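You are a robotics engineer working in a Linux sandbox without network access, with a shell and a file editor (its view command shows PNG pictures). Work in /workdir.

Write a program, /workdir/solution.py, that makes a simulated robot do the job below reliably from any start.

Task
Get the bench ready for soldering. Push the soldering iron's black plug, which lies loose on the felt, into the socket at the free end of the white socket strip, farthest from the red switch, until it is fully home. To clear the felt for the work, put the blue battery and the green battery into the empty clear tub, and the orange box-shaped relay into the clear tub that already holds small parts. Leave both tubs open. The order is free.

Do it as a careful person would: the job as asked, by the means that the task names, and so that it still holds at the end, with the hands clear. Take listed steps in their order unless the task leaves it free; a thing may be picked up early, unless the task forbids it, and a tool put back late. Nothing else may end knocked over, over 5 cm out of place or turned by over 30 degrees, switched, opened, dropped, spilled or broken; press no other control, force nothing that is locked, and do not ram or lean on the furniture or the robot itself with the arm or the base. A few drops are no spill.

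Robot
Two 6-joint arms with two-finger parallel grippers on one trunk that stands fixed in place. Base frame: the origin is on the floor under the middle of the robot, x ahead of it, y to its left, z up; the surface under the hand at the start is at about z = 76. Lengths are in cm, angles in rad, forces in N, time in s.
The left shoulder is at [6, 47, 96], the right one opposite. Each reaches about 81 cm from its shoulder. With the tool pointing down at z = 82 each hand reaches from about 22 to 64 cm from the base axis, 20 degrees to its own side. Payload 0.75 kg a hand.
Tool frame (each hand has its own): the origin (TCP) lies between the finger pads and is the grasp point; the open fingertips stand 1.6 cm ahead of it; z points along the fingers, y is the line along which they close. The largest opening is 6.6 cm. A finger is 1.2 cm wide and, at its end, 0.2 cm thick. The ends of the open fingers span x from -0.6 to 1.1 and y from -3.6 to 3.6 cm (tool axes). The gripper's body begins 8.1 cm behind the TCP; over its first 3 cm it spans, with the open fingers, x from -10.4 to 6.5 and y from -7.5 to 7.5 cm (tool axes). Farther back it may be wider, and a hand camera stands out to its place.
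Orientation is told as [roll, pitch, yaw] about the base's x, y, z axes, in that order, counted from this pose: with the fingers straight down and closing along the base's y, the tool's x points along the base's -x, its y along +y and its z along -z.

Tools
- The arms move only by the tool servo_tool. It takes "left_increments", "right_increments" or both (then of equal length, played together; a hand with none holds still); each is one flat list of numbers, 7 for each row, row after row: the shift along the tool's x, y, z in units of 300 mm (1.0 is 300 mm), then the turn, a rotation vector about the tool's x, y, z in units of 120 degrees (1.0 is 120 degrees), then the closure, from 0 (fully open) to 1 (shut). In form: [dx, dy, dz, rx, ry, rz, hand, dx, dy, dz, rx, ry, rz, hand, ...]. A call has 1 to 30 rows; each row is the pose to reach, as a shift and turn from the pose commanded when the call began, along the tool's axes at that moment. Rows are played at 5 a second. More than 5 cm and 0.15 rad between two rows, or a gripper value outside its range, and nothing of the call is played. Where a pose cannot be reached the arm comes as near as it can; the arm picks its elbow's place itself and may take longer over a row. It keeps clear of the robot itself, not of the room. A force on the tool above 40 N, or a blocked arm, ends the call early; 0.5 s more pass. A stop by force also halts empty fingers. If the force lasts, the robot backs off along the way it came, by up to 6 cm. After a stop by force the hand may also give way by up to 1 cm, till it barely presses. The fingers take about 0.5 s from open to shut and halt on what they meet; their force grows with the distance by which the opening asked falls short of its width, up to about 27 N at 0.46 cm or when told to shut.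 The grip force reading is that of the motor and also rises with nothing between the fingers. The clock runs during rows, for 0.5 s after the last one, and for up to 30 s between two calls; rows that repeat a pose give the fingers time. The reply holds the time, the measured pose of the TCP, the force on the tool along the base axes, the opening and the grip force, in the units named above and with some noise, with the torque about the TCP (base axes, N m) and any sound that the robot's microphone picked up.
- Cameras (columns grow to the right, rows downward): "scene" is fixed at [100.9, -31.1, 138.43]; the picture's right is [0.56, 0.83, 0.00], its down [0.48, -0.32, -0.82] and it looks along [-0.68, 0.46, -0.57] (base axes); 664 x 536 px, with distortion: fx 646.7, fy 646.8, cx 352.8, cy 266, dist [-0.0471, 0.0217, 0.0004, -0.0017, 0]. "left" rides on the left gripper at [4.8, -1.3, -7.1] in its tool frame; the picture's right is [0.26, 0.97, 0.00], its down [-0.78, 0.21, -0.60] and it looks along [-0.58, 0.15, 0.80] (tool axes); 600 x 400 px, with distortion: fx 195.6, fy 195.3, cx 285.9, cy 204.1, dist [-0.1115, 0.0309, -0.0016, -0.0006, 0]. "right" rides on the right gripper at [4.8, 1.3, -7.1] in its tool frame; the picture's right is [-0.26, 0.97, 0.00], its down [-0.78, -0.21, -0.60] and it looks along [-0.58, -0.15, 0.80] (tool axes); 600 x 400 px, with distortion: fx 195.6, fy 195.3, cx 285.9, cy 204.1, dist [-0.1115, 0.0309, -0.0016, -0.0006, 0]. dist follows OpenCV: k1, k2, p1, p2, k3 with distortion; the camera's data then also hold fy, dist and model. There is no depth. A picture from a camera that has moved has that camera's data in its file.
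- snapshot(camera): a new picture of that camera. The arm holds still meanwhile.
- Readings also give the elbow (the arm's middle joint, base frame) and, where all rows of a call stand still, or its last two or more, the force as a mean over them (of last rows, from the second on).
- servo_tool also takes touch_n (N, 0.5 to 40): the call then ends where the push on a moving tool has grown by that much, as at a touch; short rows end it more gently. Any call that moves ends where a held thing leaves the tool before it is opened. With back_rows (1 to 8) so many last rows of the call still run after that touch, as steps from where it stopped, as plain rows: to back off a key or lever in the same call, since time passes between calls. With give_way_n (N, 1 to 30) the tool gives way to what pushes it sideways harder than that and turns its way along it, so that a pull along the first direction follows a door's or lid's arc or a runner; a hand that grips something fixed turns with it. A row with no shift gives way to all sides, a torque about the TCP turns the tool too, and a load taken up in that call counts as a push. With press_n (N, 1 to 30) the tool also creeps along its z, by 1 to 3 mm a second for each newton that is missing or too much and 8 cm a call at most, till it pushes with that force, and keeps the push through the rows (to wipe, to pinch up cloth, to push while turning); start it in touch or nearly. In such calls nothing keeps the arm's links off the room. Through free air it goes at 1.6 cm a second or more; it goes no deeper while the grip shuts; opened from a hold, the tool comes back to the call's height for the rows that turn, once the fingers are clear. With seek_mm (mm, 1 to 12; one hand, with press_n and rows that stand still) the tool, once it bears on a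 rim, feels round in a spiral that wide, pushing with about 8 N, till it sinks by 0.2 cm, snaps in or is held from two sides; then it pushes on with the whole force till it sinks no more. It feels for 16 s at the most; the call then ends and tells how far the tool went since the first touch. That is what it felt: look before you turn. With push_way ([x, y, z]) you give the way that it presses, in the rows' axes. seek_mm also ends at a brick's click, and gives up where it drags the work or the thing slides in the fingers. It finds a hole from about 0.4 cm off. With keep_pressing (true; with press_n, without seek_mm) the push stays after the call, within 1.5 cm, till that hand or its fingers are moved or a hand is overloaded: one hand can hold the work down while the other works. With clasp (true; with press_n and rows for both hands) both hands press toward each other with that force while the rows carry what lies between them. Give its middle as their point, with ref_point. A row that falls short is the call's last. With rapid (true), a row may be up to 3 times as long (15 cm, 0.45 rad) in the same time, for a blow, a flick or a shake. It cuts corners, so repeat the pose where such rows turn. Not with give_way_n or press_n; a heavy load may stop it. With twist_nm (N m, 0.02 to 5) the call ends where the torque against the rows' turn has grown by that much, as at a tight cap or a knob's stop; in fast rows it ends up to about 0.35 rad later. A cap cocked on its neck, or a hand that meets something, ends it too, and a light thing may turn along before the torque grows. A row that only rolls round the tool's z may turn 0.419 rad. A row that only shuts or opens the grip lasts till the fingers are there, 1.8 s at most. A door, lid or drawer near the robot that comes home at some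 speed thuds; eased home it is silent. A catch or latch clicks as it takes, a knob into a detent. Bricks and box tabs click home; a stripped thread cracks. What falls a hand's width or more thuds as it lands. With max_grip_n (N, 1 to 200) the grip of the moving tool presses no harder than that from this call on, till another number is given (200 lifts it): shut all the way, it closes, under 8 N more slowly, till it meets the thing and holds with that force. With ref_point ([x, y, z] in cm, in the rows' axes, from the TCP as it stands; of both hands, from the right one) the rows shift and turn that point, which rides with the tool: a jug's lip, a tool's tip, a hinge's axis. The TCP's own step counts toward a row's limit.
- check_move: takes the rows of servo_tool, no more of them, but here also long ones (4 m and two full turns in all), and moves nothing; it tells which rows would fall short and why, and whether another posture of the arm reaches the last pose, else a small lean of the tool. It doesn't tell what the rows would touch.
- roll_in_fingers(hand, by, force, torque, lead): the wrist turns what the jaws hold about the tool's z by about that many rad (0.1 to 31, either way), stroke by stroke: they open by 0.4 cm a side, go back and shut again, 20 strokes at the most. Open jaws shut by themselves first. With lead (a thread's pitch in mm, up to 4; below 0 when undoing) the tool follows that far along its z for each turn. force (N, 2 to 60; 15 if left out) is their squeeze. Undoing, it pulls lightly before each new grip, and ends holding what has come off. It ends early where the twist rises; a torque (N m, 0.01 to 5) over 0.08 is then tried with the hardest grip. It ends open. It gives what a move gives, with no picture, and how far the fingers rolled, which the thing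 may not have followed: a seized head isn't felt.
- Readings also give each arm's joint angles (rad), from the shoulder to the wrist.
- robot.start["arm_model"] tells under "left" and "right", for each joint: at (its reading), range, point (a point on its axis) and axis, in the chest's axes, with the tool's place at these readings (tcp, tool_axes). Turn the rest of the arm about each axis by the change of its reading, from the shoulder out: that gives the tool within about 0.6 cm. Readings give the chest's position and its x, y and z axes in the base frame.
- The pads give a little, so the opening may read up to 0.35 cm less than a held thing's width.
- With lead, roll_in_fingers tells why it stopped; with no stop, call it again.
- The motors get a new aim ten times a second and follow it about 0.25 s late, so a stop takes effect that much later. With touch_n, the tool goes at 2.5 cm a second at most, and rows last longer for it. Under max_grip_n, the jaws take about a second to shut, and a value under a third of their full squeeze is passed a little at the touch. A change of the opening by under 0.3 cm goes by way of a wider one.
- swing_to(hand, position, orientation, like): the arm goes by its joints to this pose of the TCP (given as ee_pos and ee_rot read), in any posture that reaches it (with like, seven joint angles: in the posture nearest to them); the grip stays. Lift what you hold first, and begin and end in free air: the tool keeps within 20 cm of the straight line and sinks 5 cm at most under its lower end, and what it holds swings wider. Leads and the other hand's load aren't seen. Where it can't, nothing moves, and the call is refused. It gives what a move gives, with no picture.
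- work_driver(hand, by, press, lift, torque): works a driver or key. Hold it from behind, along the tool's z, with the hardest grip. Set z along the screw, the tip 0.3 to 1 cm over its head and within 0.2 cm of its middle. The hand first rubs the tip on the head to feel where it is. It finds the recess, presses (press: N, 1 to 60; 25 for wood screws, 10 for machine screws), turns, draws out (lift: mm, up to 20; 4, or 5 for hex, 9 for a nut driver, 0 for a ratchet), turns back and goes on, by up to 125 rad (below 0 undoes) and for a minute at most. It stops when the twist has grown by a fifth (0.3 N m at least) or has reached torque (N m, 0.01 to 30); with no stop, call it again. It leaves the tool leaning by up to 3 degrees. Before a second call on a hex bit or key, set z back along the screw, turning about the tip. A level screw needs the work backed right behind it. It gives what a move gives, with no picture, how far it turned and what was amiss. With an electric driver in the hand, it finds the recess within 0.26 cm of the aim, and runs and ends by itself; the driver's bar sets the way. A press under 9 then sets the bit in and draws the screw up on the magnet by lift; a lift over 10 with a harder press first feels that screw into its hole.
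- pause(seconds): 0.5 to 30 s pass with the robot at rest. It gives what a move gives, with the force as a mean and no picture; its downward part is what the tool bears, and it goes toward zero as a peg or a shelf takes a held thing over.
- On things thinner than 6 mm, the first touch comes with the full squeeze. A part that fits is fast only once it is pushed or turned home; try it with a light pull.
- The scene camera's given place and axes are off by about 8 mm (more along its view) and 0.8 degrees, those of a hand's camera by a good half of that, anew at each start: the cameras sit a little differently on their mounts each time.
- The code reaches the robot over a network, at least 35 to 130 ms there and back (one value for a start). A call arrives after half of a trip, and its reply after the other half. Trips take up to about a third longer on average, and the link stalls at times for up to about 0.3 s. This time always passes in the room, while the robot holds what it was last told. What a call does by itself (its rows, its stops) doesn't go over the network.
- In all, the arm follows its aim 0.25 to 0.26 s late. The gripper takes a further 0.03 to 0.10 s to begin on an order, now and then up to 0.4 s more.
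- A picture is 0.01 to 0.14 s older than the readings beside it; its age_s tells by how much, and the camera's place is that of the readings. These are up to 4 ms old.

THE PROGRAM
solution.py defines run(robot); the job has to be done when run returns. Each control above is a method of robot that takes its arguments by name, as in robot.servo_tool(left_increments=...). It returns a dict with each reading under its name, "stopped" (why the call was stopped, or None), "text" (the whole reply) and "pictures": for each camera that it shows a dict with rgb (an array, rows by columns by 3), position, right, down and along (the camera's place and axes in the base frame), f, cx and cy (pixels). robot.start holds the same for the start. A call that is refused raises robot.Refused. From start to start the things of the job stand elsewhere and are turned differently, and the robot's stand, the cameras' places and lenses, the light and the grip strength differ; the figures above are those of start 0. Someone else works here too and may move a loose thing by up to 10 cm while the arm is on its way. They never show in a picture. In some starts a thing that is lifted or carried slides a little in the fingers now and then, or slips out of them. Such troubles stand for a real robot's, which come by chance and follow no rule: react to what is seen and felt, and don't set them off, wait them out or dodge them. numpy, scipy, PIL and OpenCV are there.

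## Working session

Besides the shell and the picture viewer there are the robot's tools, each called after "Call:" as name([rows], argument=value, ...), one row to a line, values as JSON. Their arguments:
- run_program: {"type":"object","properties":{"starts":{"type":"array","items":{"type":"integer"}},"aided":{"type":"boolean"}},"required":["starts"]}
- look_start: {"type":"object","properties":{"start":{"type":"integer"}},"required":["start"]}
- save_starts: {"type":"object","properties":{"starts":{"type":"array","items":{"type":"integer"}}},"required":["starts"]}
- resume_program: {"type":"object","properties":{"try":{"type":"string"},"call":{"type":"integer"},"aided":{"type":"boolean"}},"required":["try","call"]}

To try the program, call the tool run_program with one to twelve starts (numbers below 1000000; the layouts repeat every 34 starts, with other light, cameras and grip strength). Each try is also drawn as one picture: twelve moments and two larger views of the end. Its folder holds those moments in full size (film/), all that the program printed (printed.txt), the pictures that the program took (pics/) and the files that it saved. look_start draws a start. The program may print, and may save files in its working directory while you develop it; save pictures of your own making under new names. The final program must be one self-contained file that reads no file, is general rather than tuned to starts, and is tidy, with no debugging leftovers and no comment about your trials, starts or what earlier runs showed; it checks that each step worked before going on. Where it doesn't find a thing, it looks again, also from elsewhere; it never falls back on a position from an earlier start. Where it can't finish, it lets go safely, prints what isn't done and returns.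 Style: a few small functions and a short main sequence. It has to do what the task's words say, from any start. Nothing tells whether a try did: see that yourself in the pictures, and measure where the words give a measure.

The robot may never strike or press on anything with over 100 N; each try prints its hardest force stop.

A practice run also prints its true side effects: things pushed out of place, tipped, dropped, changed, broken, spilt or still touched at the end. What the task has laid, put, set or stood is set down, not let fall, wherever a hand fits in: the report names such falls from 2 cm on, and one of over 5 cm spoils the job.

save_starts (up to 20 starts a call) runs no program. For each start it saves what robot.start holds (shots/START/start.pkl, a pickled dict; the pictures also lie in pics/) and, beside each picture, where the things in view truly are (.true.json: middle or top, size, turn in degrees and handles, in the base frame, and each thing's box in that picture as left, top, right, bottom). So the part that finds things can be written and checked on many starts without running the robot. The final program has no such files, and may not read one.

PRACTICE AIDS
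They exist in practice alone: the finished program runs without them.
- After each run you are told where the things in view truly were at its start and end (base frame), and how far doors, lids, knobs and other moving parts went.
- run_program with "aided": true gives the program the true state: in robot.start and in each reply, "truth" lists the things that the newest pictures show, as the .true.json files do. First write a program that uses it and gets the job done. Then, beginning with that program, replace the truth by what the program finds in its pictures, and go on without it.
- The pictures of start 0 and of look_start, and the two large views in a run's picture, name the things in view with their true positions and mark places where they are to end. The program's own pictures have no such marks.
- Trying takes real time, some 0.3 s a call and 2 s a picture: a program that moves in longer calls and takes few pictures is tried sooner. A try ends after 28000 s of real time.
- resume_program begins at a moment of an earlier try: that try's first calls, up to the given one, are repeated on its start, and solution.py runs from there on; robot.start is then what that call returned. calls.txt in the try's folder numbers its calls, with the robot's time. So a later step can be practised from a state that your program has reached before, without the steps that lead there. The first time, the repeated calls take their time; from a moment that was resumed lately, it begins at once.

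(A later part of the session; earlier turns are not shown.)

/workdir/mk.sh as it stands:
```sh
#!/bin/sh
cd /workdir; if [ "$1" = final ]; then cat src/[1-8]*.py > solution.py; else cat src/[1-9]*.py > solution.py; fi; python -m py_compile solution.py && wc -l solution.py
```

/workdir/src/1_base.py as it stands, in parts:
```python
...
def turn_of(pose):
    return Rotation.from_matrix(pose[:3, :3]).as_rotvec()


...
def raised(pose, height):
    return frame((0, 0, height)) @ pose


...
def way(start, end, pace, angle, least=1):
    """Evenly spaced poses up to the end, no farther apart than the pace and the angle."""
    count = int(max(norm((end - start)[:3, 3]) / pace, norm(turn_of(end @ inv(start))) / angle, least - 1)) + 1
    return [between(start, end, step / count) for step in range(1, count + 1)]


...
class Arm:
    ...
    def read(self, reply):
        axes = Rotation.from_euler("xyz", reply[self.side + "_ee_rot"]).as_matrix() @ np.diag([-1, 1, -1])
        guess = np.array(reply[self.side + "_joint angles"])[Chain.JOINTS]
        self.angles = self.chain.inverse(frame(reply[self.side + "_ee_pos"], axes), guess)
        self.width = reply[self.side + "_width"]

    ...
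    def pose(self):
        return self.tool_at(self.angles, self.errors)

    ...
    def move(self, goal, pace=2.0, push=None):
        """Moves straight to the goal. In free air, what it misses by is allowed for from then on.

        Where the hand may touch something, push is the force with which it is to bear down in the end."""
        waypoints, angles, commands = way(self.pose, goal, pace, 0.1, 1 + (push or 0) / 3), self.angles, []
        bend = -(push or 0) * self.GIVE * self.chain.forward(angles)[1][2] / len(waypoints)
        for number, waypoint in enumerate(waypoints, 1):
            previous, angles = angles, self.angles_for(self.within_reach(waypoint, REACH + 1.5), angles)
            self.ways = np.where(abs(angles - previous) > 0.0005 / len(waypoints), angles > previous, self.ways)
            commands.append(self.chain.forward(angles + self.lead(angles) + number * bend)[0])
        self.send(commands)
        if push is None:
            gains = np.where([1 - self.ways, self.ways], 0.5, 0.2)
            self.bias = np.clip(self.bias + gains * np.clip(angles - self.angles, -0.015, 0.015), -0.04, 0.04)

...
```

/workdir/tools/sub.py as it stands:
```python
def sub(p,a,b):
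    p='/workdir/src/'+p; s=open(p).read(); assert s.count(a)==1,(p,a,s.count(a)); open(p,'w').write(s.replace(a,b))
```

```bash
cd /workdir && cat src/3_plan.py
```

```text
# ---------------------------------------------------------------- keeping clear

def hand_points(opening):
    """Points on the fingers and on the front of the gripper's body, in the tool's frame."""
    depths = np.arange(1.6, -7.5, -0.7)
    back, front, thick = (np.interp(-depths, (-1.6, 3.5, 7), sizes)
                          for sizes in ((-0.6, -1.2, -1.6), (0.9, 2.0, 3.3), (0.25, 2.2, 3.3)))
    fingers = [np.c_[x, side * (opening / 2 + y), depths]
               for x in (back, (back + front) / 2, front) for y in (0 * thick, thick) for side in (1, -1)]
    body = [(x, y, -8.1) for x in (-3, 0, 3.5) for y in np.linspace(-7.5, 7.5, 9)]
    cameras = [(x, y, -8.1) for x in (-10.4, -7, 5, 6.5) for y in np.linspace(-3.5, 3.5, 5)]
    return np.concatenate(fingers + [body, cameras])


def from_tub(tub, points, inside=False):
    """Distances of points from a tub's wall, for things meant to be inside it or outside."""
    height = points[..., 2] - FELT
    out = norm(points[..., :2] - tub[:2, 3], axis=-1) - np.interp(height, (0, TUB_HEIGHT), (TUB_FOOT, TUB_RIM))
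    return np.maximum(-out if inside else out - 0.3, height - TUB_HEIGHT - 0.2)


def from_strip(socket, points):
    local = carry(inv(socket), points)
    strip = np.max([abs(local[..., 0]) - 4.8, -5.8 - local[..., 1], local[..., 2]], 0)
    other_plug = np.maximum(norm(local[..., :2] - (0, 2 * PITCH), axis=-1) - 3.5, local[..., 2] - 2.7)
    return np.minimum(strip, other_plug)


def from_sleeve(points):
    """Distances of points in the plug's frame from its sleeve and the start of its cord."""
    return norm(points - np.clip(points[..., :1], 1.5, 4.5) * (1, 0, 0) - (0, 0, SLEEVE), axis=-1) - 0.45


def from_body(points):
    """Distances of points in the plug's frame from its body and pins."""
    radii, heights = zip(*PLUG_PROFILE)
    out = norm(points[..., :2], axis=-1) - np.interp(points[..., 2], heights, radii, left=1.2)
    return np.max([out, points[..., 2] - PLUG_TOP, -points[..., 2]], 0)


class Bench:
    """Where things were last seen, by name."""

    def __init__(self):
        self.places = {}

    def room(self, points, within=None, skip=()):
        """The least distance of the points from the tall things; they may be within one of the tubs."""
        gaps = [9.0]
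        for name, pose in self.places.items():
            if name.endswith("tub"):
                gaps.append(from_tub(pose, points, name == within).min())
            elif name == "socket" and name not in skip:
                gaps.append(from_strip(pose, points).min())
            elif name == "plug" and name not in skip:
                local = carry(inv(pose), points)
                gaps.append(min(from_body(local).min(), from_sleeve(local).min()) - 0.2)
        return min(gaps)

    def tub_round(self, pose):
        """The name of the tub in which this pose lies, if any."""
        return next((name for name, tub in self.places.items()
                     if name.endswith("tub") and norm(tub[:2, 3] - pose[:2, 3]) < TUB_FOOT + 0.5), None)


def clutter(views, points):
    """How many of the low points are seen against bare felt in none of the views."""
    low = points[points[:, 2] < FELT + 2.5]
    felt = np.array([view.at("felt", low) for view in views])
    return np.sum(np.isfinite(felt).any(0) & ~(felt > 0.5).any(0))


def strain(arm, pose):
    """A cost for the posture in which the arm holds this pose; infinite if it cannot."""
    stretch, roll = arm.chain.stretch(pose), abs(arm.roll(pose))
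    if not 25 < norm(stretch) <= REACH or roll > 135:
        return np.inf
    pitch = np.arctan2(stretch[2], norm(stretch[:2])) - np.arccos(norm(stretch) / 60.6)     # of the forearm
    bend = np.degrees(np.arcsin(pose[:3, 2] @ np.r_[np.sin(pitch) * stretch[:2] / norm(stretch[:2]), -np.cos(pitch)]))
    if bend < 7:        # the wrist would flip over on its way there
        return np.inf
    return max(0, norm(stretch) - 54.5) / 4 + max(0, 22 - bend) / 6 + (roll / 120) ** 2


# ---------------------------------------------------------------- planning for the small parts

Grasp = namedtuple("Grasp", "cost arm pose held width opening")    # held: the thing's pose in the tool
TIPS = (0, -10, 10, -20, 20)


def corners(part):
    length, width, _ = part.size
    if part.round:
        return np.concatenate([circle(width / 2, end, 8)[:, ::-1] for end in (-length / 2, length / 2)])
    return np.array(list(itertools.product((-0.5, 0.5), repeat=3))) * part.size


def part_grasps(part, arm, pose, bench, views):
    """Ways to grasp a part, the best first. The relay is taken end to end, as the pins on its side can catch a finger."""
    within, found = bench.tub_round(pose), []
    sides = (0, 90, 180, 270) if part.round else (90, 270)
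    for side, along, lean, sideways in itertools.product(sides, (0, -1.1, 1.1), range(-50, 51, 10), TIPS):
        width = part.size[side % 180 == 0]
        if width == part.size[0] and (along or sideways):       # flat faces are taken squarely
            continue
        axes = pointing(bearing(pose[:3, 0]) + side, lean, sideways)
        tool = frame(carry(pose, (along, 0, 0)) - axes @ (0.2, 0, 1.7 - part.size[2] / 2), axes)
        tool = raised(tool, pose[2, 3] - part.size[2] / 2 + 0.1 - carry(tool, hand_points(width))[:, 2].min())
        effort = strain(arm, tool) + abs(along) + abs(lean) / 25 + abs(sideways) / 12
        for spare in (1.6, 1.0) if np.isfinite(effort) else ():
            hand = carry(tool, hand_points(width + spare))
            room = bench.room(hand, within)
            if room > 0.1:
                cost = effort + max(0, 1 - room) * 2.5 + 0.3 * clutter(views, hand) * (within is None) + 1.6 - spare
                found.append(Grasp(cost, arm, tool, inv(tool) @ pose, width, width + spare))
    return sorted(found, key=lambda grasp: grasp.cost)


def crowding(views, shape, azimuth):
    """The share of a part's place, with the fingers beside it, that is taken by coloured things."""
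    if not views:
        return 0
    spots = grid((-2, -1.2), (2.1, 1.3), 0, 0.4).reshape(-1, 3) @ heading(azimuth).T + shape.mean(0)
    return np.nan_to_num(seen_mean(votes(views, "blue", spots) + votes(views, "green", spots)))


def tub_drop(part, grasp, bench, views=()):
    """The tool's pose that sets a held part on its tub's floor, beside what is there; None if there is none."""
    tub, hand, shape = bench.places[part.tub], hand_points(grasp.width + 0.8), carry(grasp.held, corners(part))
    lean = np.degrees(np.arcsin(-grasp.pose[2, 0]))
    best, least = None, np.inf
    for azimuth, tip, sideways in itertools.product(range(-180, 180, 20), TIPS + (-30, 30), TIPS):
        axes = pointing(azimuth, lean + tip, sideways)
        tool = frame(tub[:3, 3] - axes @ grasp.held[:3, 3], axes)
        tool = raised(tool, FELT + 0.25 - carry(tool, np.r_[shape, hand])[:, 2].min())
        effort = strain(grasp.arm, tool) + abs(tip) / 10 + abs(sideways) / (15 if grasp.width < part.size[0] else 8)
        for along, across in itertools.product((0, -0.6, 0.6), (0, -1.3, 1.3)) if effort < least else ():
            shifted = frame(heading(azimuth) @ (along, across, 0)) @ tool
            above = raised(shifted, 0 if part.tub == "empty tub" else 2)
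            room = min(bench.room(carry(above, hand), part.tub), bench.room(carry(above, shape), part.tub) + 0.2)
            cost = effort + max(0, 0.9 - room) * 4 + 6 * crowding(views, carry(shifted, shape), azimuth)
            if room > 0.1 and cost < least and np.isfinite(strain(grasp.arm, shifted)):
                best, least = shifted, cost
    return best


def felt_drop(part, grasp, bench, views):
    """The tool's pose that lays a held part on bare felt, as near to its tub as may be."""
    spots, hand = grid((33, -20), (52, 30), 0, 2.0).reshape(-1, 3), hand_points(grasp.opening)
    axes, tub = (grasp.pose @ grasp.held)[:3, :3], bench.places[part.tub]
    for spot in sorted(spots, key=lambda spot: norm(spot[:2] - tub[:2, 3]) + 0.3 * spot[0]):
        ground = np.concatenate([circle(radius, FELT) for radius in (1, 2.5, 4)]) + spot
        if bench.room(ground) > 2.5 and seen_mean(votes(views, "felt", ground)) > 0.97:
            for twist in (0, -30, 30, -60, 60):
                tool = frame((*spot[:2], FELT + part.size[2] / 2), heading(twist) @ axes) @ inv(grasp.held)
                if strain(grasp.arm, tool) < 1 and bench.room(carry(tool, hand)) > 2:
                    return tool
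    raise Setback("there is no way to its tub")


def plan_stowing(part, arms, pose, bench, views):
    """The best grasp for a part, and whether it serves to put the part into its tub."""
    grasps = sorted((grasp for arm in arms for grasp in part_grasps(part, arm, pose, bench, views)[:16]),
                    key=lambda grasp: grasp.cost)
    if not grasps:
        raise Setback("neither hand gets at it")
    for grasp in grasps:
        if grasp.cost < grasps[0].cost + 2.5 and grasp.width < TUB_FOOT and tub_drop(part, grasp, bench) is not None:
            return grasp, True
    return grasps[0], False


# ---------------------------------------------------------------- planning for the plug

Grip = namedtuple("Grip", "pose width cost")     # pose: the tool's, in the plug's frame
PLUG_WIDTH, SLEEVE_WIDTH, PLUG_OPENING = 3.35, 0.95, 5.4


def body_grips(leans):
    """Grips that hold the plug's body and leave its sleeve free."""
    for azimuth, lean in itertools.product(range(-180, 180, 6), leans):
        tool = frame((0, 0, 3.15), pointing(azimuth, lean))
        room = min(from_sleeve(carry(tool @ frame((0, 0, -back)), hand_points(opening))).min()
                   for opening, back in ((3.4, 0), (4.4, 0), (PLUG_OPENING, 0), (PLUG_OPENING, 0.35)))
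        if room > 0.15:
            yield Grip(tool, PLUG_WIDTH, max(0, 0.7 - room) * 2 + np.clip(lean - 35, 0, 24) / 8)


def sleeve_grips():
    """Grips on the plug's stiff sleeve. They serve to shift it or to stand it up."""
    places = ((2.85, 0.7, 1), (3.4, 0.7, 2.5), (2.85, 1.15, 3))     # along the sleeve, how far short of it, cost
    for (along, short, cost), roll, side, lean in itertools.product(places, range(-180, 180, 12), (0, 180), range(-60, 61, 12)):
        tool = frame((along, 0, SLEEVE), turn([np.radians(roll), 0, 0]) @ pointing(side, lean)) @ frame((-0.15, 0, -short))
        room = min(from_body(carry(tool, hand_points(opening))).min() for opening in (SLEEVE_WIDTH, 3))
        if room > 0.15:
            yield Grip(tool, SLEEVE_WIDTH, cost + max(0, 0.5 - room) * 2 + side / 360)


def room_for(grip, plug, bench):
    """The room that the hand has on its way to a grip on the plug, opened no more than it must be."""
    hand = np.concatenate([carry(plug @ grip.pose @ frame((0, 0, -back)), hand_points(width + 1))
                           for back, width in ((0, grip.width), (2, grip.width), (3.5, PLUG_WIDTH))])
    return min(bench.room(hand, skip=("plug",)), 2 * (hand[:, 2].min() - FELT))


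def grip_cost(arm, grip, plug, bench):
    cost = strain(arm, plug @ grip.pose)
    if np.isfinite(cost):
        room = room_for(grip, plug, bench)
        cost += max(0, 1.4 - room) * 2 if room > 0.1 else np.inf
    return cost


def seatings(arm, bench):
    """The grips with which the arm can bring the plug into the socket: cost, grip and the plug's pose there."""
    ways = []
    for grip, half_turn in itertools.product(body_grips(range(24, 51, 3)), (0, 180)):
        seat = bench.places["socket"] @ frame(axes=heading(half_turn))
        cost = grip.cost + 0.5 * (half_turn > 0) + max(strain(arm, raised(seat, height) @ grip.pose) for height in (0, 3))
        hand = carry(raised(seat, -1) @ grip.pose, hand_points(OPEN))
        if np.isfinite(cost) and bench.room(hand, skip=("plug", "socket")) > 0.6:
            ways.append((cost, grip, seat))
    return sorted(ways, key=lambda way: way[0])


def plan_plugging(arm, plug, ways, bench):
    """The best of the ways for a plug at this pose; its cost is infinite if none works."""
    best = np.inf, None, None
    for cost, grip, seat in ways:
        twist = np.degrees(norm(turn_of(seat @ inv(plug))))
        cost += (twist / 70) ** 2
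        if twist < 150 and cost < best[0]:
            cost += grip_cost(arm, grip, plug, bench)
            if cost < best[0]:
                best = cost, grip, seat
    return best


def places_to_stand(arm, plug, ways, bench, views):
    """Poses on bare felt near the plug, the best first, each with the cost of going there and of plugging in from there."""
    middle, yaw = (plug @ PLUG_MIDDLE)[:3, 3], bearing(plug[:3, 0])
    shifts = np.concatenate([circle(radius, count=count) for radius, count in ((0, 1), (4, 8), (8, 12), (12, 16))])
    stands = []
    for shift, twist in itertools.product(shifts, (0, -25, 25, -50, 50)):
        stand = frame((*(middle + shift)[:2], FELT), heading(yaw + twist))
        likely = between(raised(plug, FELT - plug[2, 3]), stand, 0.85, 0.5)     # the cord pulls it part of the way back
        ground = carry(stand, np.r_[circle(2.5), circle(1.0, count=8)])
        bare = np.mean((votes(views, "felt", ground) > 0.5) | (norm(ground[:, :2] - middle[:2], axis=1) < 4.5))
        if bare > 0.85 and bench.room(carry(stand, np.r_[PLUG_BODY, PLUG_SLEEVE]), skip=("plug",)) > 1.5:
            later = min(plan_plugging(arm, likely, ways, bench)[0], norm(stand[:2, 3] - arm.chain.shoulder[:2]) / 4)
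            stands.append((later + norm(shift) / 7 + abs(twist) / 50, stand))
    return sorted(stands, key=lambda option: option[0])


def eased(stand, grip):
    """The standing pose, tipped as far as needed to keep the hand from lying flat, and the angle of that."""
    along = (stand @ grip.pose)[:3, 2]
    axis, excess = np.cross(along, (0, 0, -1)), max(0, np.arccos(np.clip(-along[2], -1, 1)) - np.radians(48))
    return frame(stand[:3, 3], turn(axis / (norm(axis) + 1e-9) * excess) @ stand[:3, :3]), np.degrees(excess)


def plan_shifting(arms, plug, ways, bench, views):
    """A small move that stands the plug where it is easier to plug in from: cost, arm, grip and the new pose."""
    picks = [(grip.cost + grip_cost(arm, grip, plug, bench), arm, grip)
             for grip in (*body_grips(range(0, 100, 9)), *sleeve_grips()) for arm in arms]
    picks = sorted((pick for pick in picks if np.isfinite(pick[0])), key=lambda pick: pick[0])
    best = np.inf, None, None, None
    for (later, stand), (cost, arm, grip) in itertools.product(places_to_stand(arms[0], plug, ways, bench, views), picks):
        stand, excess = eased(stand, grip)
        cost += later + excess / 4
        if cost < best[0]:
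            cost += grip_cost(arm, grip, stand, bench)
            if cost < best[0]:
                best = cost, arm, grip, stand
    return best
```

```bash
cd /workdir && cat src/4_act.py src/9_dev.py
```

```text
# ---------------------------------------------------------------- looking

class Worker:
    """The two arms and what is known of the bench."""

    def __init__(self, robot):
        self.arms = self.left, self.right = Arm(robot, "left"), Arm(robot, "right")
        self.bench, self.busy, self.survey, self.seatings = Bench(), self.left, None, None

    def use(self, arm):
        """Gets the other arm out of this one's way."""
        if self.busy is not arm:
            self.other(arm).park()
            self.busy = arm
        return arm

    def other(self, arm):
        return self.right if arm is self.left else self.left

    def find(self, name, views, region):
        if name in PARTS:
            return find_part(PARTS[name], views, region)
        if name in TUBS:
            return find_tub(name, views, region, self.bench.places)
        if name == "plug" and "socket" in self.bench.places:
            return find_plug(views, region, self.bench)
        return self.bench.places.get("socket", find_strip(views))

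    def look_round(self):
        """Surveys the whole bench and notes where things are; the first time, it calibrates the arms."""
        views = [view for arm in (self.other(self.busy), self.busy) for view in survey(self.use(arm))]
        if self.survey is None:
            calibrate(self.arms, views)
        self.survey = views
        for name in ("socket", "plug", *TUBS, *PARTS):
            pose = self.find(name, views, WHOLE_BENCH)
            if pose is not None:
                self.bench.places[name] = pose

    def place_of(self, name):
        """Where a thing was last seen; if nowhere, both arms look for it."""
        if name not in self.bench.places:
            self.look_round()
        if name not in self.bench.places:
            raise Setback(f"the {name} is nowhere to be seen")
        return self.bench.places[name]

    def locate(self, name, arm=None):
        """Finds a thing afresh near its last place, looking closely first, then from higher up."""
        spot = self.place_of(name)
        arm = self.use(arm or min(self.arms, key=lambda arm: norm(arm.chain.shoulder - spot[:3, 3])))
        for distance, swings, radius in ((15, (-28, 0, 28), 9), (27, (-30, 0, 30), 20), (15, (-40, 0, 40), 9)):
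            views = arm.look_over(spot, distance, swings, spread=0.25 * (name == "plug"))
            pose = self.find(name, views, around(spot, radius))
            if pose is not None:
                self.bench.places[name] = pose
                if distance == 15 and norm(pose[:2, 3] - spot[:2, 3]) < 4:
                    return pose, views
                spot = pose
        del self.bench.places[name]
        raise Setback(f"the {name} is not where it was")


# ---------------------------------------------------------------- handling

def lower(arm, goal, give=0.5):
    """Goes down to the goal in small steps, but no farther once it is held back. Returns what is left."""
    for height in np.arange(arm.pose[2, 3] - goal[2, 3] - 0.35, -0.35, -0.35).clip(0):
        arm.move(raised(goal, height), push=0)
        if arm.pose[2, 3] - goal[2, 3] - height > give:
            break
    return arm.pose[2, 3] - goal[2, 3]


def shut_on(arm, width):
    arm.grip(0)
    if abs(arm.width - width + 0.1) > 0.5:
        found = arm.width
        arm.grip(min(OPEN, max(found, width) + 1.2))
        raise Setback(f"the fingers shut to {found:.1f} cm, not to {width:.1f}")


def check_hold(arm):
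    if not arm.holding:
        raise Setback("it has slipped out of the fingers")


def let_go(arm, opening):
    """Takes the push off what the hand has set down, and opens."""
    arm.move(arm.pose, push=0)
    arm.grip(min(opening, OPEN))


def set_down(arm, goal, feel=1.5):
    """Lowers what the hand holds until it rests, feeling for that over the last part of the way, and lets go."""
    arm.travel(raised(goal, TUB_HEIGHT + 1.5))
    arm.settle(raised(goal, TUB_HEIGHT + 1), 0.3, 2)
    check_hold(arm)
    arm.move(raised(goal, feel), pace=0.6)
    lower(arm, goal)
    let_go(arm, arm.width + 1.0)


@contextmanager
def putting_back(arm, place):
    """After a setback, what the hand still holds goes back to the place where it was taken."""
    try:
        yield
    except Setback:
        if arm.holding:
            set_down(arm, place @ inv(arm.held))
        raise


# ---------------------------------------------------------------- the small parts

def pick_part(part, grasp):
    arm, pose = grasp.arm, grasp.pose @ grasp.held
    arm.grip(grasp.opening)
    latest = find_part(part, [arm.look_at(pose[:3, 3], grasp.pose[:3, :3], 6)], around(pose, 5))
    if latest is None or norm(latest[:2, 3] - pose[:2, 3]) > 0.8 or abs(latest[:3, 0] @ pose[:3, 1]) > 0.25:
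        raise Setback("it has moved")
    arm.move(raised(grasp.pose, 7))
    arm.settle(raised(grasp.pose, 4), 0.25, 3)
    arm.move(raised(grasp.pose, 2.3), pace=0.6)
    if lower(arm, grasp.pose) > 0.6:
        raise Setback("the fingers met something on their way down")
    arm.grip(grasp.width + 0.6)
    arm.move(grasp.pose, push=2)
    shut_on(arm, grasp.width)
    arm.held = grasp.held


def put_in_tub(worker, part, grasp, views):
    """Carries the held part to its tub, makes sure that the tub is still there, and sets the part down in it."""
    arm = grasp.arm
    for _ in range(3):
        tub, drop = worker.bench.places[part.tub], tub_drop(part, grasp, worker.bench, views)
        if drop is None:
            break
        latest = worker.find(part.tub, [arm.look_at(tub[:3, 3] + (0, 0, 4), drop[:3, :3], 8)], around(tub, 3))
        check_hold(arm)
        if latest is not None and norm(latest[:2, 3] - tub[:2, 3]) < 0.7:
            return set_down(arm, drop, feel=3.6)
        views = worker.locate(part.tub, arm)[1]
    raise Setback(f"the hand does not get into the {part.tub}")


def stow(worker, part):
    """Takes a part to its tub, or to where it can be taken better. Returns True once it is seen lying in the tub."""
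    bench = worker.bench
    tub, tub_views = worker.locate(part.tub)
    if lies_in(part, tub, tub_views):
        return True
    pose, views = worker.locate(part.name)
    grasp, direct = plan_stowing(part, worker.arms, pose, bench, views)
    halfway = None if direct else felt_drop(part, grasp, bench, worker.survey)
    worker.use(grasp.arm)
    pick_part(part, grasp)
    with putting_back(grasp.arm, pose):
        if direct:
            put_in_tub(worker, part, grasp, tub_views)
        else:
            set_down(grasp.arm, halfway)
            bench.places[part.name] = halfway @ grasp.held
    return False


# ---------------------------------------------------------------- the plug

def measure_socket(worker):
    """Finds the socket exactly, from postures like the one for plugging in, and the grips that serve there."""
    socket = worker.place_of("socket")
    for distance in (13, 9):
        views = worker.use(worker.left).look_over(socket @ frame((0, 2.5, 0)), distance, (-15, 0, 20))
        socket = find_socket(views, socket)
        if socket is None:
            del worker.bench.places["socket"]
            raise Setback("the socket's rings are not where they should be")
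    worker.bench.places["socket"] = socket
    worker.seatings = seatings(worker.left, worker.bench)


def plug_in_socket(worker):
    """The plug's pose if its pins are in the socket, else None."""
    socket = worker.bench.places["socket"]
    views = worker.use(worker.left).look_over(socket, 9, (-30, 0, 30))
    plug, score = best_plug(views, [socket @ frame((0, 0, -depth), heading(half_turn))
                                    for depth in (0.6, PIN) for half_turn in (0, 180)])
    x, y, z = carry(inv(socket), plug[:3, 3])
    return plug if score > 0.5 and np.hypot(x, y) < 0.4 and z < -0.25 else None


def pick_plug(arm, plug, grip, views, bench):
    """Grasps the plug, looking at it again on the way."""
    spare = 1 + np.clip(2 * room_for(grip, plug, bench) - 1, 0, 1)
    arm.grip(PLUG_WIDTH + spare)
    arm.travel(plug @ grip.pose @ frame((0, 0, -7)))
    for back in (7, 3.5):
        arm.settle(plug @ grip.pose @ frame((0, 0, -back)), 0.3, 2)
        views = views + [arm.look()]
        latest, share = fit_plug(views[-1:], plug, (0.3, 0.05, 0.05))
        if share < 0.5 or norm(latest[:3, 3] - plug[:3, 3]) > 0.8:
            raise Setback("it has moved")
        plug = fit_plug(views, plug, searches=(3, 2))[0]
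    arm.grip(grip.width + spare)
    arm.settle(plug @ grip.pose @ frame((0, 0, -2.5)), 0.2, 2)
    arm.move(plug @ grip.pose @ frame((0, 0, -1)), pace=0.7)
    arm.settle(plug @ grip.pose, 0.15, 4)
    shut_on(arm, grip.width)
    arm.held = frame((0, (inv(grip.pose) - inv(arm.pose) @ plug)[1, 3], 0)) @ inv(arm.pose) @ plug     # the pads centre it


def measure_held(arm):
    """The plug's pose in the tool, from a new picture: it may have slid or swung between the pads."""
    check_hold(arm)
    view, best, most = arm.look(), None, 0.6
    for x, z, swing in itertools.product((0, -0.5, 0.5), (0, -0.5, 0.5), (0, -0.25, 0.25)):
        pose, share = fit_plug([view], view.tool @ nudge([x, 0, z, 0, swing, 0]) @ arm.held, (0.4, 0.12, 0.01), (8, 5, 3, 2))
        if share > most:
            best, most = pose, share
        if most > 0.85:
            break
    if best is None:
        raise Setback("it does not sit in the fingers as it should")
    arm.held = inv(view.tool) @ best
    return arm.held


def shift(arm, stand):
    """Lifts the held plug just clear and stands it on its pins at a place nearby."""
    goal = stand @ inv(arm.held)
    arm.move(raised(arm.pose, 1 + 2.5 * (1 - (arm.pose @ arm.held)[2, 2])), pace=0.5)
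    arm.move(raised(goal, max(1, arm.pose[2, 3] - goal[2, 3])), pace=0.7)
    check_hold(arm)
    arm.move(raised(goal, 1), pace=0.7)
    lower(arm, raised(goal, -0.2))


def hover(arm, goal):
    """Comes down step by step to just above the goal, until the hand is exactly over it."""
    for height in (1.0, 0.7, 0.5, 0.4, 0.35, 0.3, 0.3, 0.3):
        arm.move(raised(goal, height))
        if height < 0.5 and norm((arm.pose - goal)[:2, 3]) < 0.08:
            break


def insert(arm, seat):
    """Feels for the holes with the pins and slides them in as far as the fingers allow.

    The pins are set down just short of the holes, as they slide away from the shoulder when pressed."""
    arm.travel(raised(seat, 2) @ inv(measure_held(arm)))
    for short, across in [(0.1, 0)] * 3 + [(0.2, 0), (0, 0), (0.1, 0.12), (0.1, -0.12), (0.3, 0), (0.15, 0.25), (0.15, -0.25)]:
        aim = frame(heading(bearing(arm.chain.shoulder - seat[:3, 3])) @ (short, across, 0)) @ seat
        arm.move(raised(aim, 1.4) @ inv(arm.held))
        goal = aim @ inv(measure_held(arm))
        hover(arm, goal)
        arm.move(raised(goal, -0.1), pace=0.25, push=0)
        arm.move(raised(goal, -1.0), pace=0.3, push=0)
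        if arm.pose[2, 3] < goal[2, 3] - 0.27:
            return arm.move(raised(seat, -1.2) @ inv(arm.held), push=9)
        arm.move(raised(goal, 0.8), push=0)
    raise Setback("the pins do not find the holes")


def draw_back(arm):
    """Lets the plug go and draws the fingers away from it."""
    let_go(arm, arm.width + 2)
    arm.move(arm.pose @ frame((0, 0, -5.5)), pace=0.7)


def push_home(arm, socket, gap):
    """Pushes on the middle of the plug's top with the shut fingertips."""
    top = carry(socket, (0, 0, PLUG_TOP - PIN))
    ways = [pointing(bearing(top - arm.chain.shoulder), lean) for lean in range(20, 60, 3)]
    tip = min((frame(top - axes @ (0.7, 0, 1.6), axes) for axes in ways), key=lambda tip: strain(arm, tip) - tip[2, 0])
    arm.grip(0)
    arm.travel(raised(tip, 3))
    hover(arm, raised(tip, gap))
    arm.move(tip, pace=0.3, push=0)
    for _ in range(2):
        arm.move(raised(tip, -0.2), push=25)
    arm.move(raised(tip, 3), push=0)


def plug_in(worker):
    """Does the next thing that the plug needs. Returns True once it is seen to be fully home."""
    bench = worker.bench
    if worker.seatings is None:
        measure_socket(worker)
    elif (plug := plug_in_socket(worker)) is not None:
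        bench.places["plug"] = plug
        gap = plug[2, 3] + PIN - bench.places["socket"][2, 3]
        if gap < 0.15:
            return True
        push_home(worker.left, bench.places["socket"], gap)
        return False
    plug, views = worker.locate("plug", worker.left)
    cost, grip, seat = plan_plugging(worker.left, plug, worker.seatings, bench)
    other_cost, arm, other_grip, stand = plan_shifting(worker.arms, plug, worker.seatings, bench, views + worker.survey) \
        if cost > 5 else (np.inf, None, None, None)
    if np.isinf(min(cost, other_cost)):
        raise Setback("neither hand gets at it")
    if cost <= other_cost + 1:
        arm, stand = worker.left, None
    pick_plug(worker.use(arm), plug, grip if stand is None else other_grip, views, bench)
    with putting_back(arm, plug):
        if stand is None:
            insert(arm, seat)
        else:
            shift(arm, stand)
            bench.places["plug"] = stand
    draw_back(arm)
    return False


# ---------------------------------------------------------------- the job

def clear_hand(arm, park=False):
    """Lets go of what the hand holds, lifts it away from the bench and opens it."""
    for _ in range(3):
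        with suppress(Setback):
            if arm.holding:
                let_go(arm, arm.width + 1.2)
            arm.rise(TRAVEL)
            arm.grip(OPEN)
            arm.unwind()
            if park:
                arm.park()
            return


def see_to(worker, name, steps):
    """Takes steps toward one item of the job until it is seen to be done."""
    for _ in range(steps):
        try:
            if plug_in(worker) if name == "plug" else stow(worker, PARTS[name]):
                return True
        except Setback as setback:
            print(f"{name}: {setback}")
        clear_hand(worker.busy)
    return False


def run(robot):
    worker = Worker(robot)
    clear_hand(worker.busy, park=True)
    left_to_do = [*PARTS, "plug"]
    for steps in (5, 10):
        left_to_do = [name for name in left_to_do if not see_to(worker, name, steps)]
    clear_hand(worker.busy, park=True)
    print("Not done: " + ", ".join(left_to_do) if left_to_do else "The bench is ready.")


# ======== development only
import pickle as _pk, builtins as _b, traceback as _tb
_LOG=[]; _f=open('dbg.txt','w'); _T={}
np.set_printoptions(precision=2,suppress=True,linewidth=200)
def dbg(*a): _b.print('[%d]'%(len(_LOG)-1),*a,file=_f,flush=True)
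def print(*a): dbg('PRINT',*a); _b.print('[%d]'%(len(_LOG)-1),*a)
def _sh(p):
    if isinstance(p,np.ndarray) and p.shape==(4,4): return str(p[:3,3])+' y%.1f t%.1f'%(bearing(p[:3,0]),np.degrees(np.arccos(min(1,abs(p[2,2])))))
    if isinstance(p,dict): return {k:_sh(v) for k,v in p.items()}
    if isinstance(p,Grip): return 'grip w%.1f az%.0f lean%.0f'%(p.width,bearing(p.pose[:3,2]),np.degrees(np.arccos(-p.pose[2,2])))
    if isinstance(p,Grasp): return 'c%.1f %s %s w%.1f o%.1f'%(p.cost,p.arm.side,_sh(p.pose),p.width,p.opening)
    if isinstance(p,tuple): return ' '.join(str(_sh(v)) for v in p)
    if isinstance(p,float): return round(float(p),2)
    if isinstance(p,list): return 'list%d'%len(p)
    if isinstance(p,Arm): return p.side
    return p
class _R:
    def __init__(s,r): s.r=r; s.start=r.start; s.Refused=r.Refused; _LOG.append(('start',dict(r.start)))
    def __getattr__(s,n):
        def f(**k):
            r=getattr(s.r,n)(**k); d=dict(r); d['args']=k; d['pictures']={c:dict(q,rgb=cv2.imencode('.png',q['rgb'])[1]) for c,q in r.get('pictures',{}).items()}; _LOG.append((n+' '+'/'.join(x.name for x in _tb.extract_stack()[:-1] if x.name in _names),d))
            for t in d.get('truth',[]): _T[t['name'],t['centre'][0]>99]=t
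            return r
        return f
_names={'survey','locate','pick_part','put_in_tub','set_down','measure_socket','plug_in_socket','pick_plug','insert','measure_held','push_home','hover','lower','let_go','shift','grip','draw_back','clear_hand','putting_back'}
def _true(n):
    for t,r in _LOG[::-1]:
        if 'truth' in r: return [(x['centre'],x['yaw'],x.get('tilt')) for x in r['truth'] if n in x['name']]
def _wrap(name,true=None):
    f=globals()[name]
    def g(*a,**k):
        r=f(*a,**k); dbg(name,a[0].name if isinstance(a[0],Part) else a[0] if isinstance(a[0],str) else '',_sh(r),'TRUE %s'%_true(true(a)) if true and _true('x') is not None else ''); return r
    globals()[name]=g
_wrap('find_part',lambda a:'power relay' if a[0].name=='relay' else 'battery'); _wrap('find_tub',lambda a:'spare tub' if a[0]=='empty tub' else 'parts tub'); _wrap('find_plug',lambda a:'iron plug')
for _n in ('find_strip','find_socket','lower','lies_in','tub_drop','felt_drop','plan_stowing','plan_shifting','plug_in_socket'): _wrap(_n)
_fp=fit_plug; _FIT=[0,0,0]; _mh=measure_held
def measure_held(arm):
    _FIT[1:]=0,0; h0=arm.held
    try: return _mh(arm)
    finally: p=arm.pose@arm.held; dbg('held',_sh(p),'slid',carry(arm.held,(0,0,2.3))-carry(h0,(0,0,2.3)),np.degrees(turn_of(arm.held@inv(h0))).round(0),'share %.2f/%d'%(_FIT[2],_FIT[1]),'c',carry(p,(.8,0,2.1)),'TRUE',_true('iron plug'))
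def fit_plug(*a,**k):
    r=_fp(*a,**k)
    _FIT[:]=[r[1],_FIT[1]+1,max(r[1],_FIT[2])]
    if not any(x.name in('best_plug','measure_held') for x in _tb.extract_stack()) and len(a[0])>1: dbg('fit_plug',len(a[0]),_sh(r),'zaxis',np.degrees(r[0][:2,2]),'c',carry(r[0],(.8,0,2.1)),'TRUE',_true('iron plug'))
    return r
_cal=calibrate
def calibrate(arms,v):
    _cal(arms,v)
    for arm in arms: dbg('cal',arm.side,np.degrees(arm.errors[:6]),arm.errors[6:9],np.degrees(arm.errors[9:12]),arm.errors[12:]); _LOG[0][1]['errors_'+arm.side]=arm.errors
_pp=plan_plugging
def plan_plugging(*a):
    r=_pp(*a)
    if not any(x.name=='plan_shifting' for x in _tb.extract_stack()): dbg('plan_plugging',_sh(r))
    return r
_bp=best_plug
def best_plug(*a):
    r=_bp(*a); dbg('  best_plug',_sh(r),'zaxis',np.degrees(r[0][:2,2]),'TRUE',_true('iron plug')); return r
_mv=Arm.move
def _move(s,goal,*a,**k):
    _mv(s,goal,*a,**k); p=s.pose; r=_LOG[-1][1]
    dbg('   mv',_LOG[-1][0][11:],goal[:3,3],'err',p[:3,3]-goal[:3,3],np.degrees(turn_of(p@inv(goal))).round(1),'F',r[s.side+'_ft_force'],'w',s.width)
Arm.move=_move
_run=run
_ONLY=globals().get('ONLY')
_see=see_to
def see_to(w,name,steps): return True if _ONLY and name not in _ONLY else _see(w,name,steps)
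def run(robot):
    try: _run(_R(robot))
    finally: _pk.dump(_LOG,open('log.pkl','wb'))
```

```bash
cd /workdir && ls; ls tries 2>/dev/null | tail -30; cat tools/show.sh tools/sum.sh
```

```text
__pycache__
bak
exp
mk.sh
pics
runs
shots
solution.py
src
start0
tools
view
#!/bin/sh
# show.sh run from to [grep]
awk -v a=$2 -v b=$3 '{n=$1; gsub(/[\[\]]/,"",n); if (n+0>=a && n+0<=b) print}' /workdir/runs/$1*/dbg.txt | grep -v "mv survey\|mv locate" | grep -E "${4:-.}" | sed 's/  */ /g; s/\[ /[/g; s/ \]/]/g' | cut -c1-190
#!/bin/sh
# sum.sh run : short account of every start of a run
for d in /workdir/runs/$1*; do echo "== $d pokes $(grep -c 'fit_plug.*' /dev/null) $(grep -c 'mv insert/hover' $d/dbg.txt) hovers; $(grep -c 'plug_in_socket \[' $d/dbg.txt) in-socket looks"; grep -E "PRINT|plan_plugging|plan_shifting" $d/dbg.txt | sed 's/  */ /g; s/\[ /[/g; s/ \]/]/g' | cut -c1-150; done
```

```bash
cd /workdir && for d in runs/019*; do echo $d; grep -E "mv push_home|mv .*push_home" $d/dbg.txt | grep -v hover | tail -5 | sed 's/  */ /g; s/\[ /[/g; s/ \]/]/g' | cut -c1-150; done
```

```text
runs/019_start102
[286] mv push_home [65.42 19.53 87.3] err [0.18 -0. 0.23] [-0.2 -0.4 0.3] F [2.7, -2.6, 6.2] w 0.0
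[292] mv push_home [65.42 19.53 84.3] err [0.13 -0.09 0.55] [-0.1 -0.6 0.] F [1.6, -0.4, 10.2] w 0.0
[293] mv push_home [65.42 19.53 84.1] err [0.11 0.1 0.27] [-0.1 -0.4 0.1] F [-1.5, 1.9, 33.5] w 0.0
[294] mv push_home [65.42 19.53 84.1] err [0.21 0.04 0.27] [-0.1 -0.4 -0.] F [2.9, 0.9, 33.1] w 0.0
[295] mv push_home [65.42 19.53 87.3] err [-0.08 0.04 0.29] [-0.1 -0.2 0.1] F [11.0, -4.0, -4.9] w 0.0
runs/019_start109
[308] mv push_home [65.09 19.16 87.1] err [0.02 0.1 0.21] [-0. -0.2 -0.] F [3.6, -3.0, 5.3] w 0.0
[314] mv push_home [65.09 19.16 84.1] err [0.19 -0.11 0.65] [-0.3 -0.6 -0.] F [5.4, -2.4, 8.4] w 0.0
[315] mv push_home [65.09 19.16 83.9] err [0.11 -0.07 0.31] [-0.4 -0.3 0.2] F [-5.1, 2.4, 32.2] w 0.0
[316] mv push_home [65.09 19.16 83.9] err [0.08 -0.07 0.3] [0. -0.2 -0.3] F [-19.9, 9.7, 30.1] w 0.0
[317] mv push_home [65.09 19.16 87.1] err [0.13 -0.15 0.19] [-0.1 -0. -0.1] F [-0.9, 0.2, -8.1] w 0.0
runs/019_start110
[307] mv push_home [64.13 13.87 86.96] err [0.01 -0.08 0.12] [-0.1 -0.3 0.2] F [5.5, -2.6, 6.4] w 0.0
[312] mv push_home [64.13 13.87 83.96] err [0.18 -0.09 0.73] [-0.2 -0.7 -0.2] F [4.7, -1.6, 8.0] w 0.0
[313] mv push_home [64.13 13.87 83.76] err [0.17 -0.07 0.29] [0. -0.7 -0.] F [-13.7, 7.8, 29.2] w 0.0
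[314] mv push_home [64.13 13.87 83.76] err [0.18 -0.07 0.29] [-0. -0.6 -0.1] F [4.8, -2.7, 31.5] w 0.0
[315] mv push_home [64.13 13.87 86.96] err [0.06 0.07 0.18] [0.2 -0.3 -0.1] F [-1.9, 0.7, -9.2] w 0.0
runs/019_start122
[333] mv push_home [64.61 19.02 87.17] err [-0. 0.01 -0.05] [0.1 0.3 -0.1] F [4.8, -2.9, 6.0] w 0.0
[340] mv push_home [64.61 19.02 84.17] err [0.07 0.02 0.73] [-0.2 -0.5 0.1] F [-20.2, 8.1, 6.9] w 0.0
[341] mv push_home [64.61 19.02 83.97] err [0.13 0.02 0.3] [-0.1 -0.1 0.1] F [-17.8, 8.1, 31.2] w 0.0
[342] mv push_home [64.61 19.02 83.97] err [0.1 0.02 0.28] [0.1 -0.4 -0.] F [-9.7, 4.7, 32.5] w 0.0
[343] mv push_home [64.61 19.02 87.17] err [-0.08 -0.11 -0.02] [-0.2 -0.4 -0.3] F [-1.0, 0.6, -8.0] w 0.0
runs/019_start123
[307] mv push_home [64.48 18.75 87.25] err [-0.01 -0.08 -0.15] [0.1 0.2 0.1] F [-0.2, -1.1, 5.5] w 0.0
[312] mv push_home [64.48 18.75 84.25] err [0.21 -0.01 0.72] [-0.4 -0.9 0.1] F [3.6, -0.2, 9.1] w 0.0
[313] mv push_home [64.48 18.75 84.05] err [0.18 0.07 0.3] [0.1 -0.4 -0.2] F [-3.7, 3.6, 32.6] w 0.0
[314] mv push_home [64.48 18.75 84.05] err [0.21 0.05 0.29] [-0.2 -0.5 -0.] F [-9.1, 6.5, 32.2] w 0.0
[315] mv push_home [64.48 18.75 87.25] err [-0.03 -0.1 0.11] [0.2 -0.1 -0.2] F [-1.1, 1.5, -9.4] w 0.0
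runs/019_start124
[267] mv push_home [64.43 19.38 87.12] err [0.03 0.06 0.14] [-0.1 0.2 0.] F [3.9, -2.4, 6.0] w 0.0
[272] mv push_home [64.43 19.38 84.12] err [0.1 -0.02 0.68] [-0.4 -0.6 0.] F [-2.9, 1.8, 8.0] w 0.0
[273] mv push_home [64.43 19.38 83.92] err [0.13 -0.27 0.33] [-0. -0.1 -0.2] F [-12.4, 6.8, 31.5] w 0.0
[274] mv push_home [64.43 19.38 83.92] err [0.04 -0.05 0.26] [-0.2 0.1 -0.1] F [6.3, -4.5, 19.3] w 0.0
[275] mv push_home [64.43 19.38 87.12] err [0.07 -0.05 0.25] [0. 0.2 -0.2] F [-1.3, 1.7, -7.9] w 0.0
```

```bash
cd /workdir && cat tools/sub.py && python - <<'E'
exec(open('tools/sub.py').read())
sub('4_act.py','''    for _ in range(2):
        arm.move(raised(tip, -0.2), push=25)
''','''    for push in (20, 27):
        arm.move(raised(tip, -0.2), push=push)
        if arm.pose[2, 3] < tip[2, 3] + 0.2:
            break
''')
sub('1_base.py','''    """Evenly spaced poses up to the end, no farther apart than the pace and the angle."""
    count = int(max(norm((end - start)[:3, 3]) / pace, norm(turn_of(end @ inv(start))) / angle, least - 1)) + 1
''','''    """At least so many evenly spaced poses up to the end, no farther apart than the pace and the angle."""
    count = max(least, 1 + int(max(norm((end - start)[:3, 3]) / pace, norm(turn_of(end @ inv(start))) / angle)))
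''')
sub('1_base.py','1 + (push or 0) / 3)','1 + (push or 0) // 3)')
E
./mk.sh; cat tools/moved.py
```

```text
def sub(p,a,b):
    p='/workdir/src/'+p; s=open(p).read(); assert s.count(a)==1,(p,a,s.count(a)); open(p,'w').write(s.replace(a,b))
1430 solution.py
"""bystanders' displacement from the truth in logs: moved.py RUNPREFIX..."""
import sys,glob,pickle,numpy as np
for pre in sys.argv[1:]:
  for d in sorted(glob.glob(f'/workdir/runs/{pre}*')):
    try: L=pickle.load(open(d+'/log.pkl','rb'))
    except Exception as e: continue
    first={};last={}
    for i,(t,r) in enumerate(L):
        for x in r.get('truth',[]):
            if 'centre' not in x: continue
            first.setdefault(x['name'],x); last[x['name']]=(i,x)
    out=[]
    for n,x in first.items():
        if any(k in n for k in('penlight','power relay','iron plug','cord')): continue
        i,y=last[n]; dd=np.linalg.norm(np.subtract(x['centre'],y['centre'])); dy=((y.get('yaw') or 0)-(x.get('yaw') or 0)+180)%360-180
        if dd>0.8 or abs(dy)>10: out.append('%s %.1f %.0fdeg'%(n,dd,dy))
    print(d[-12:],'; '.join(out)); del L
```

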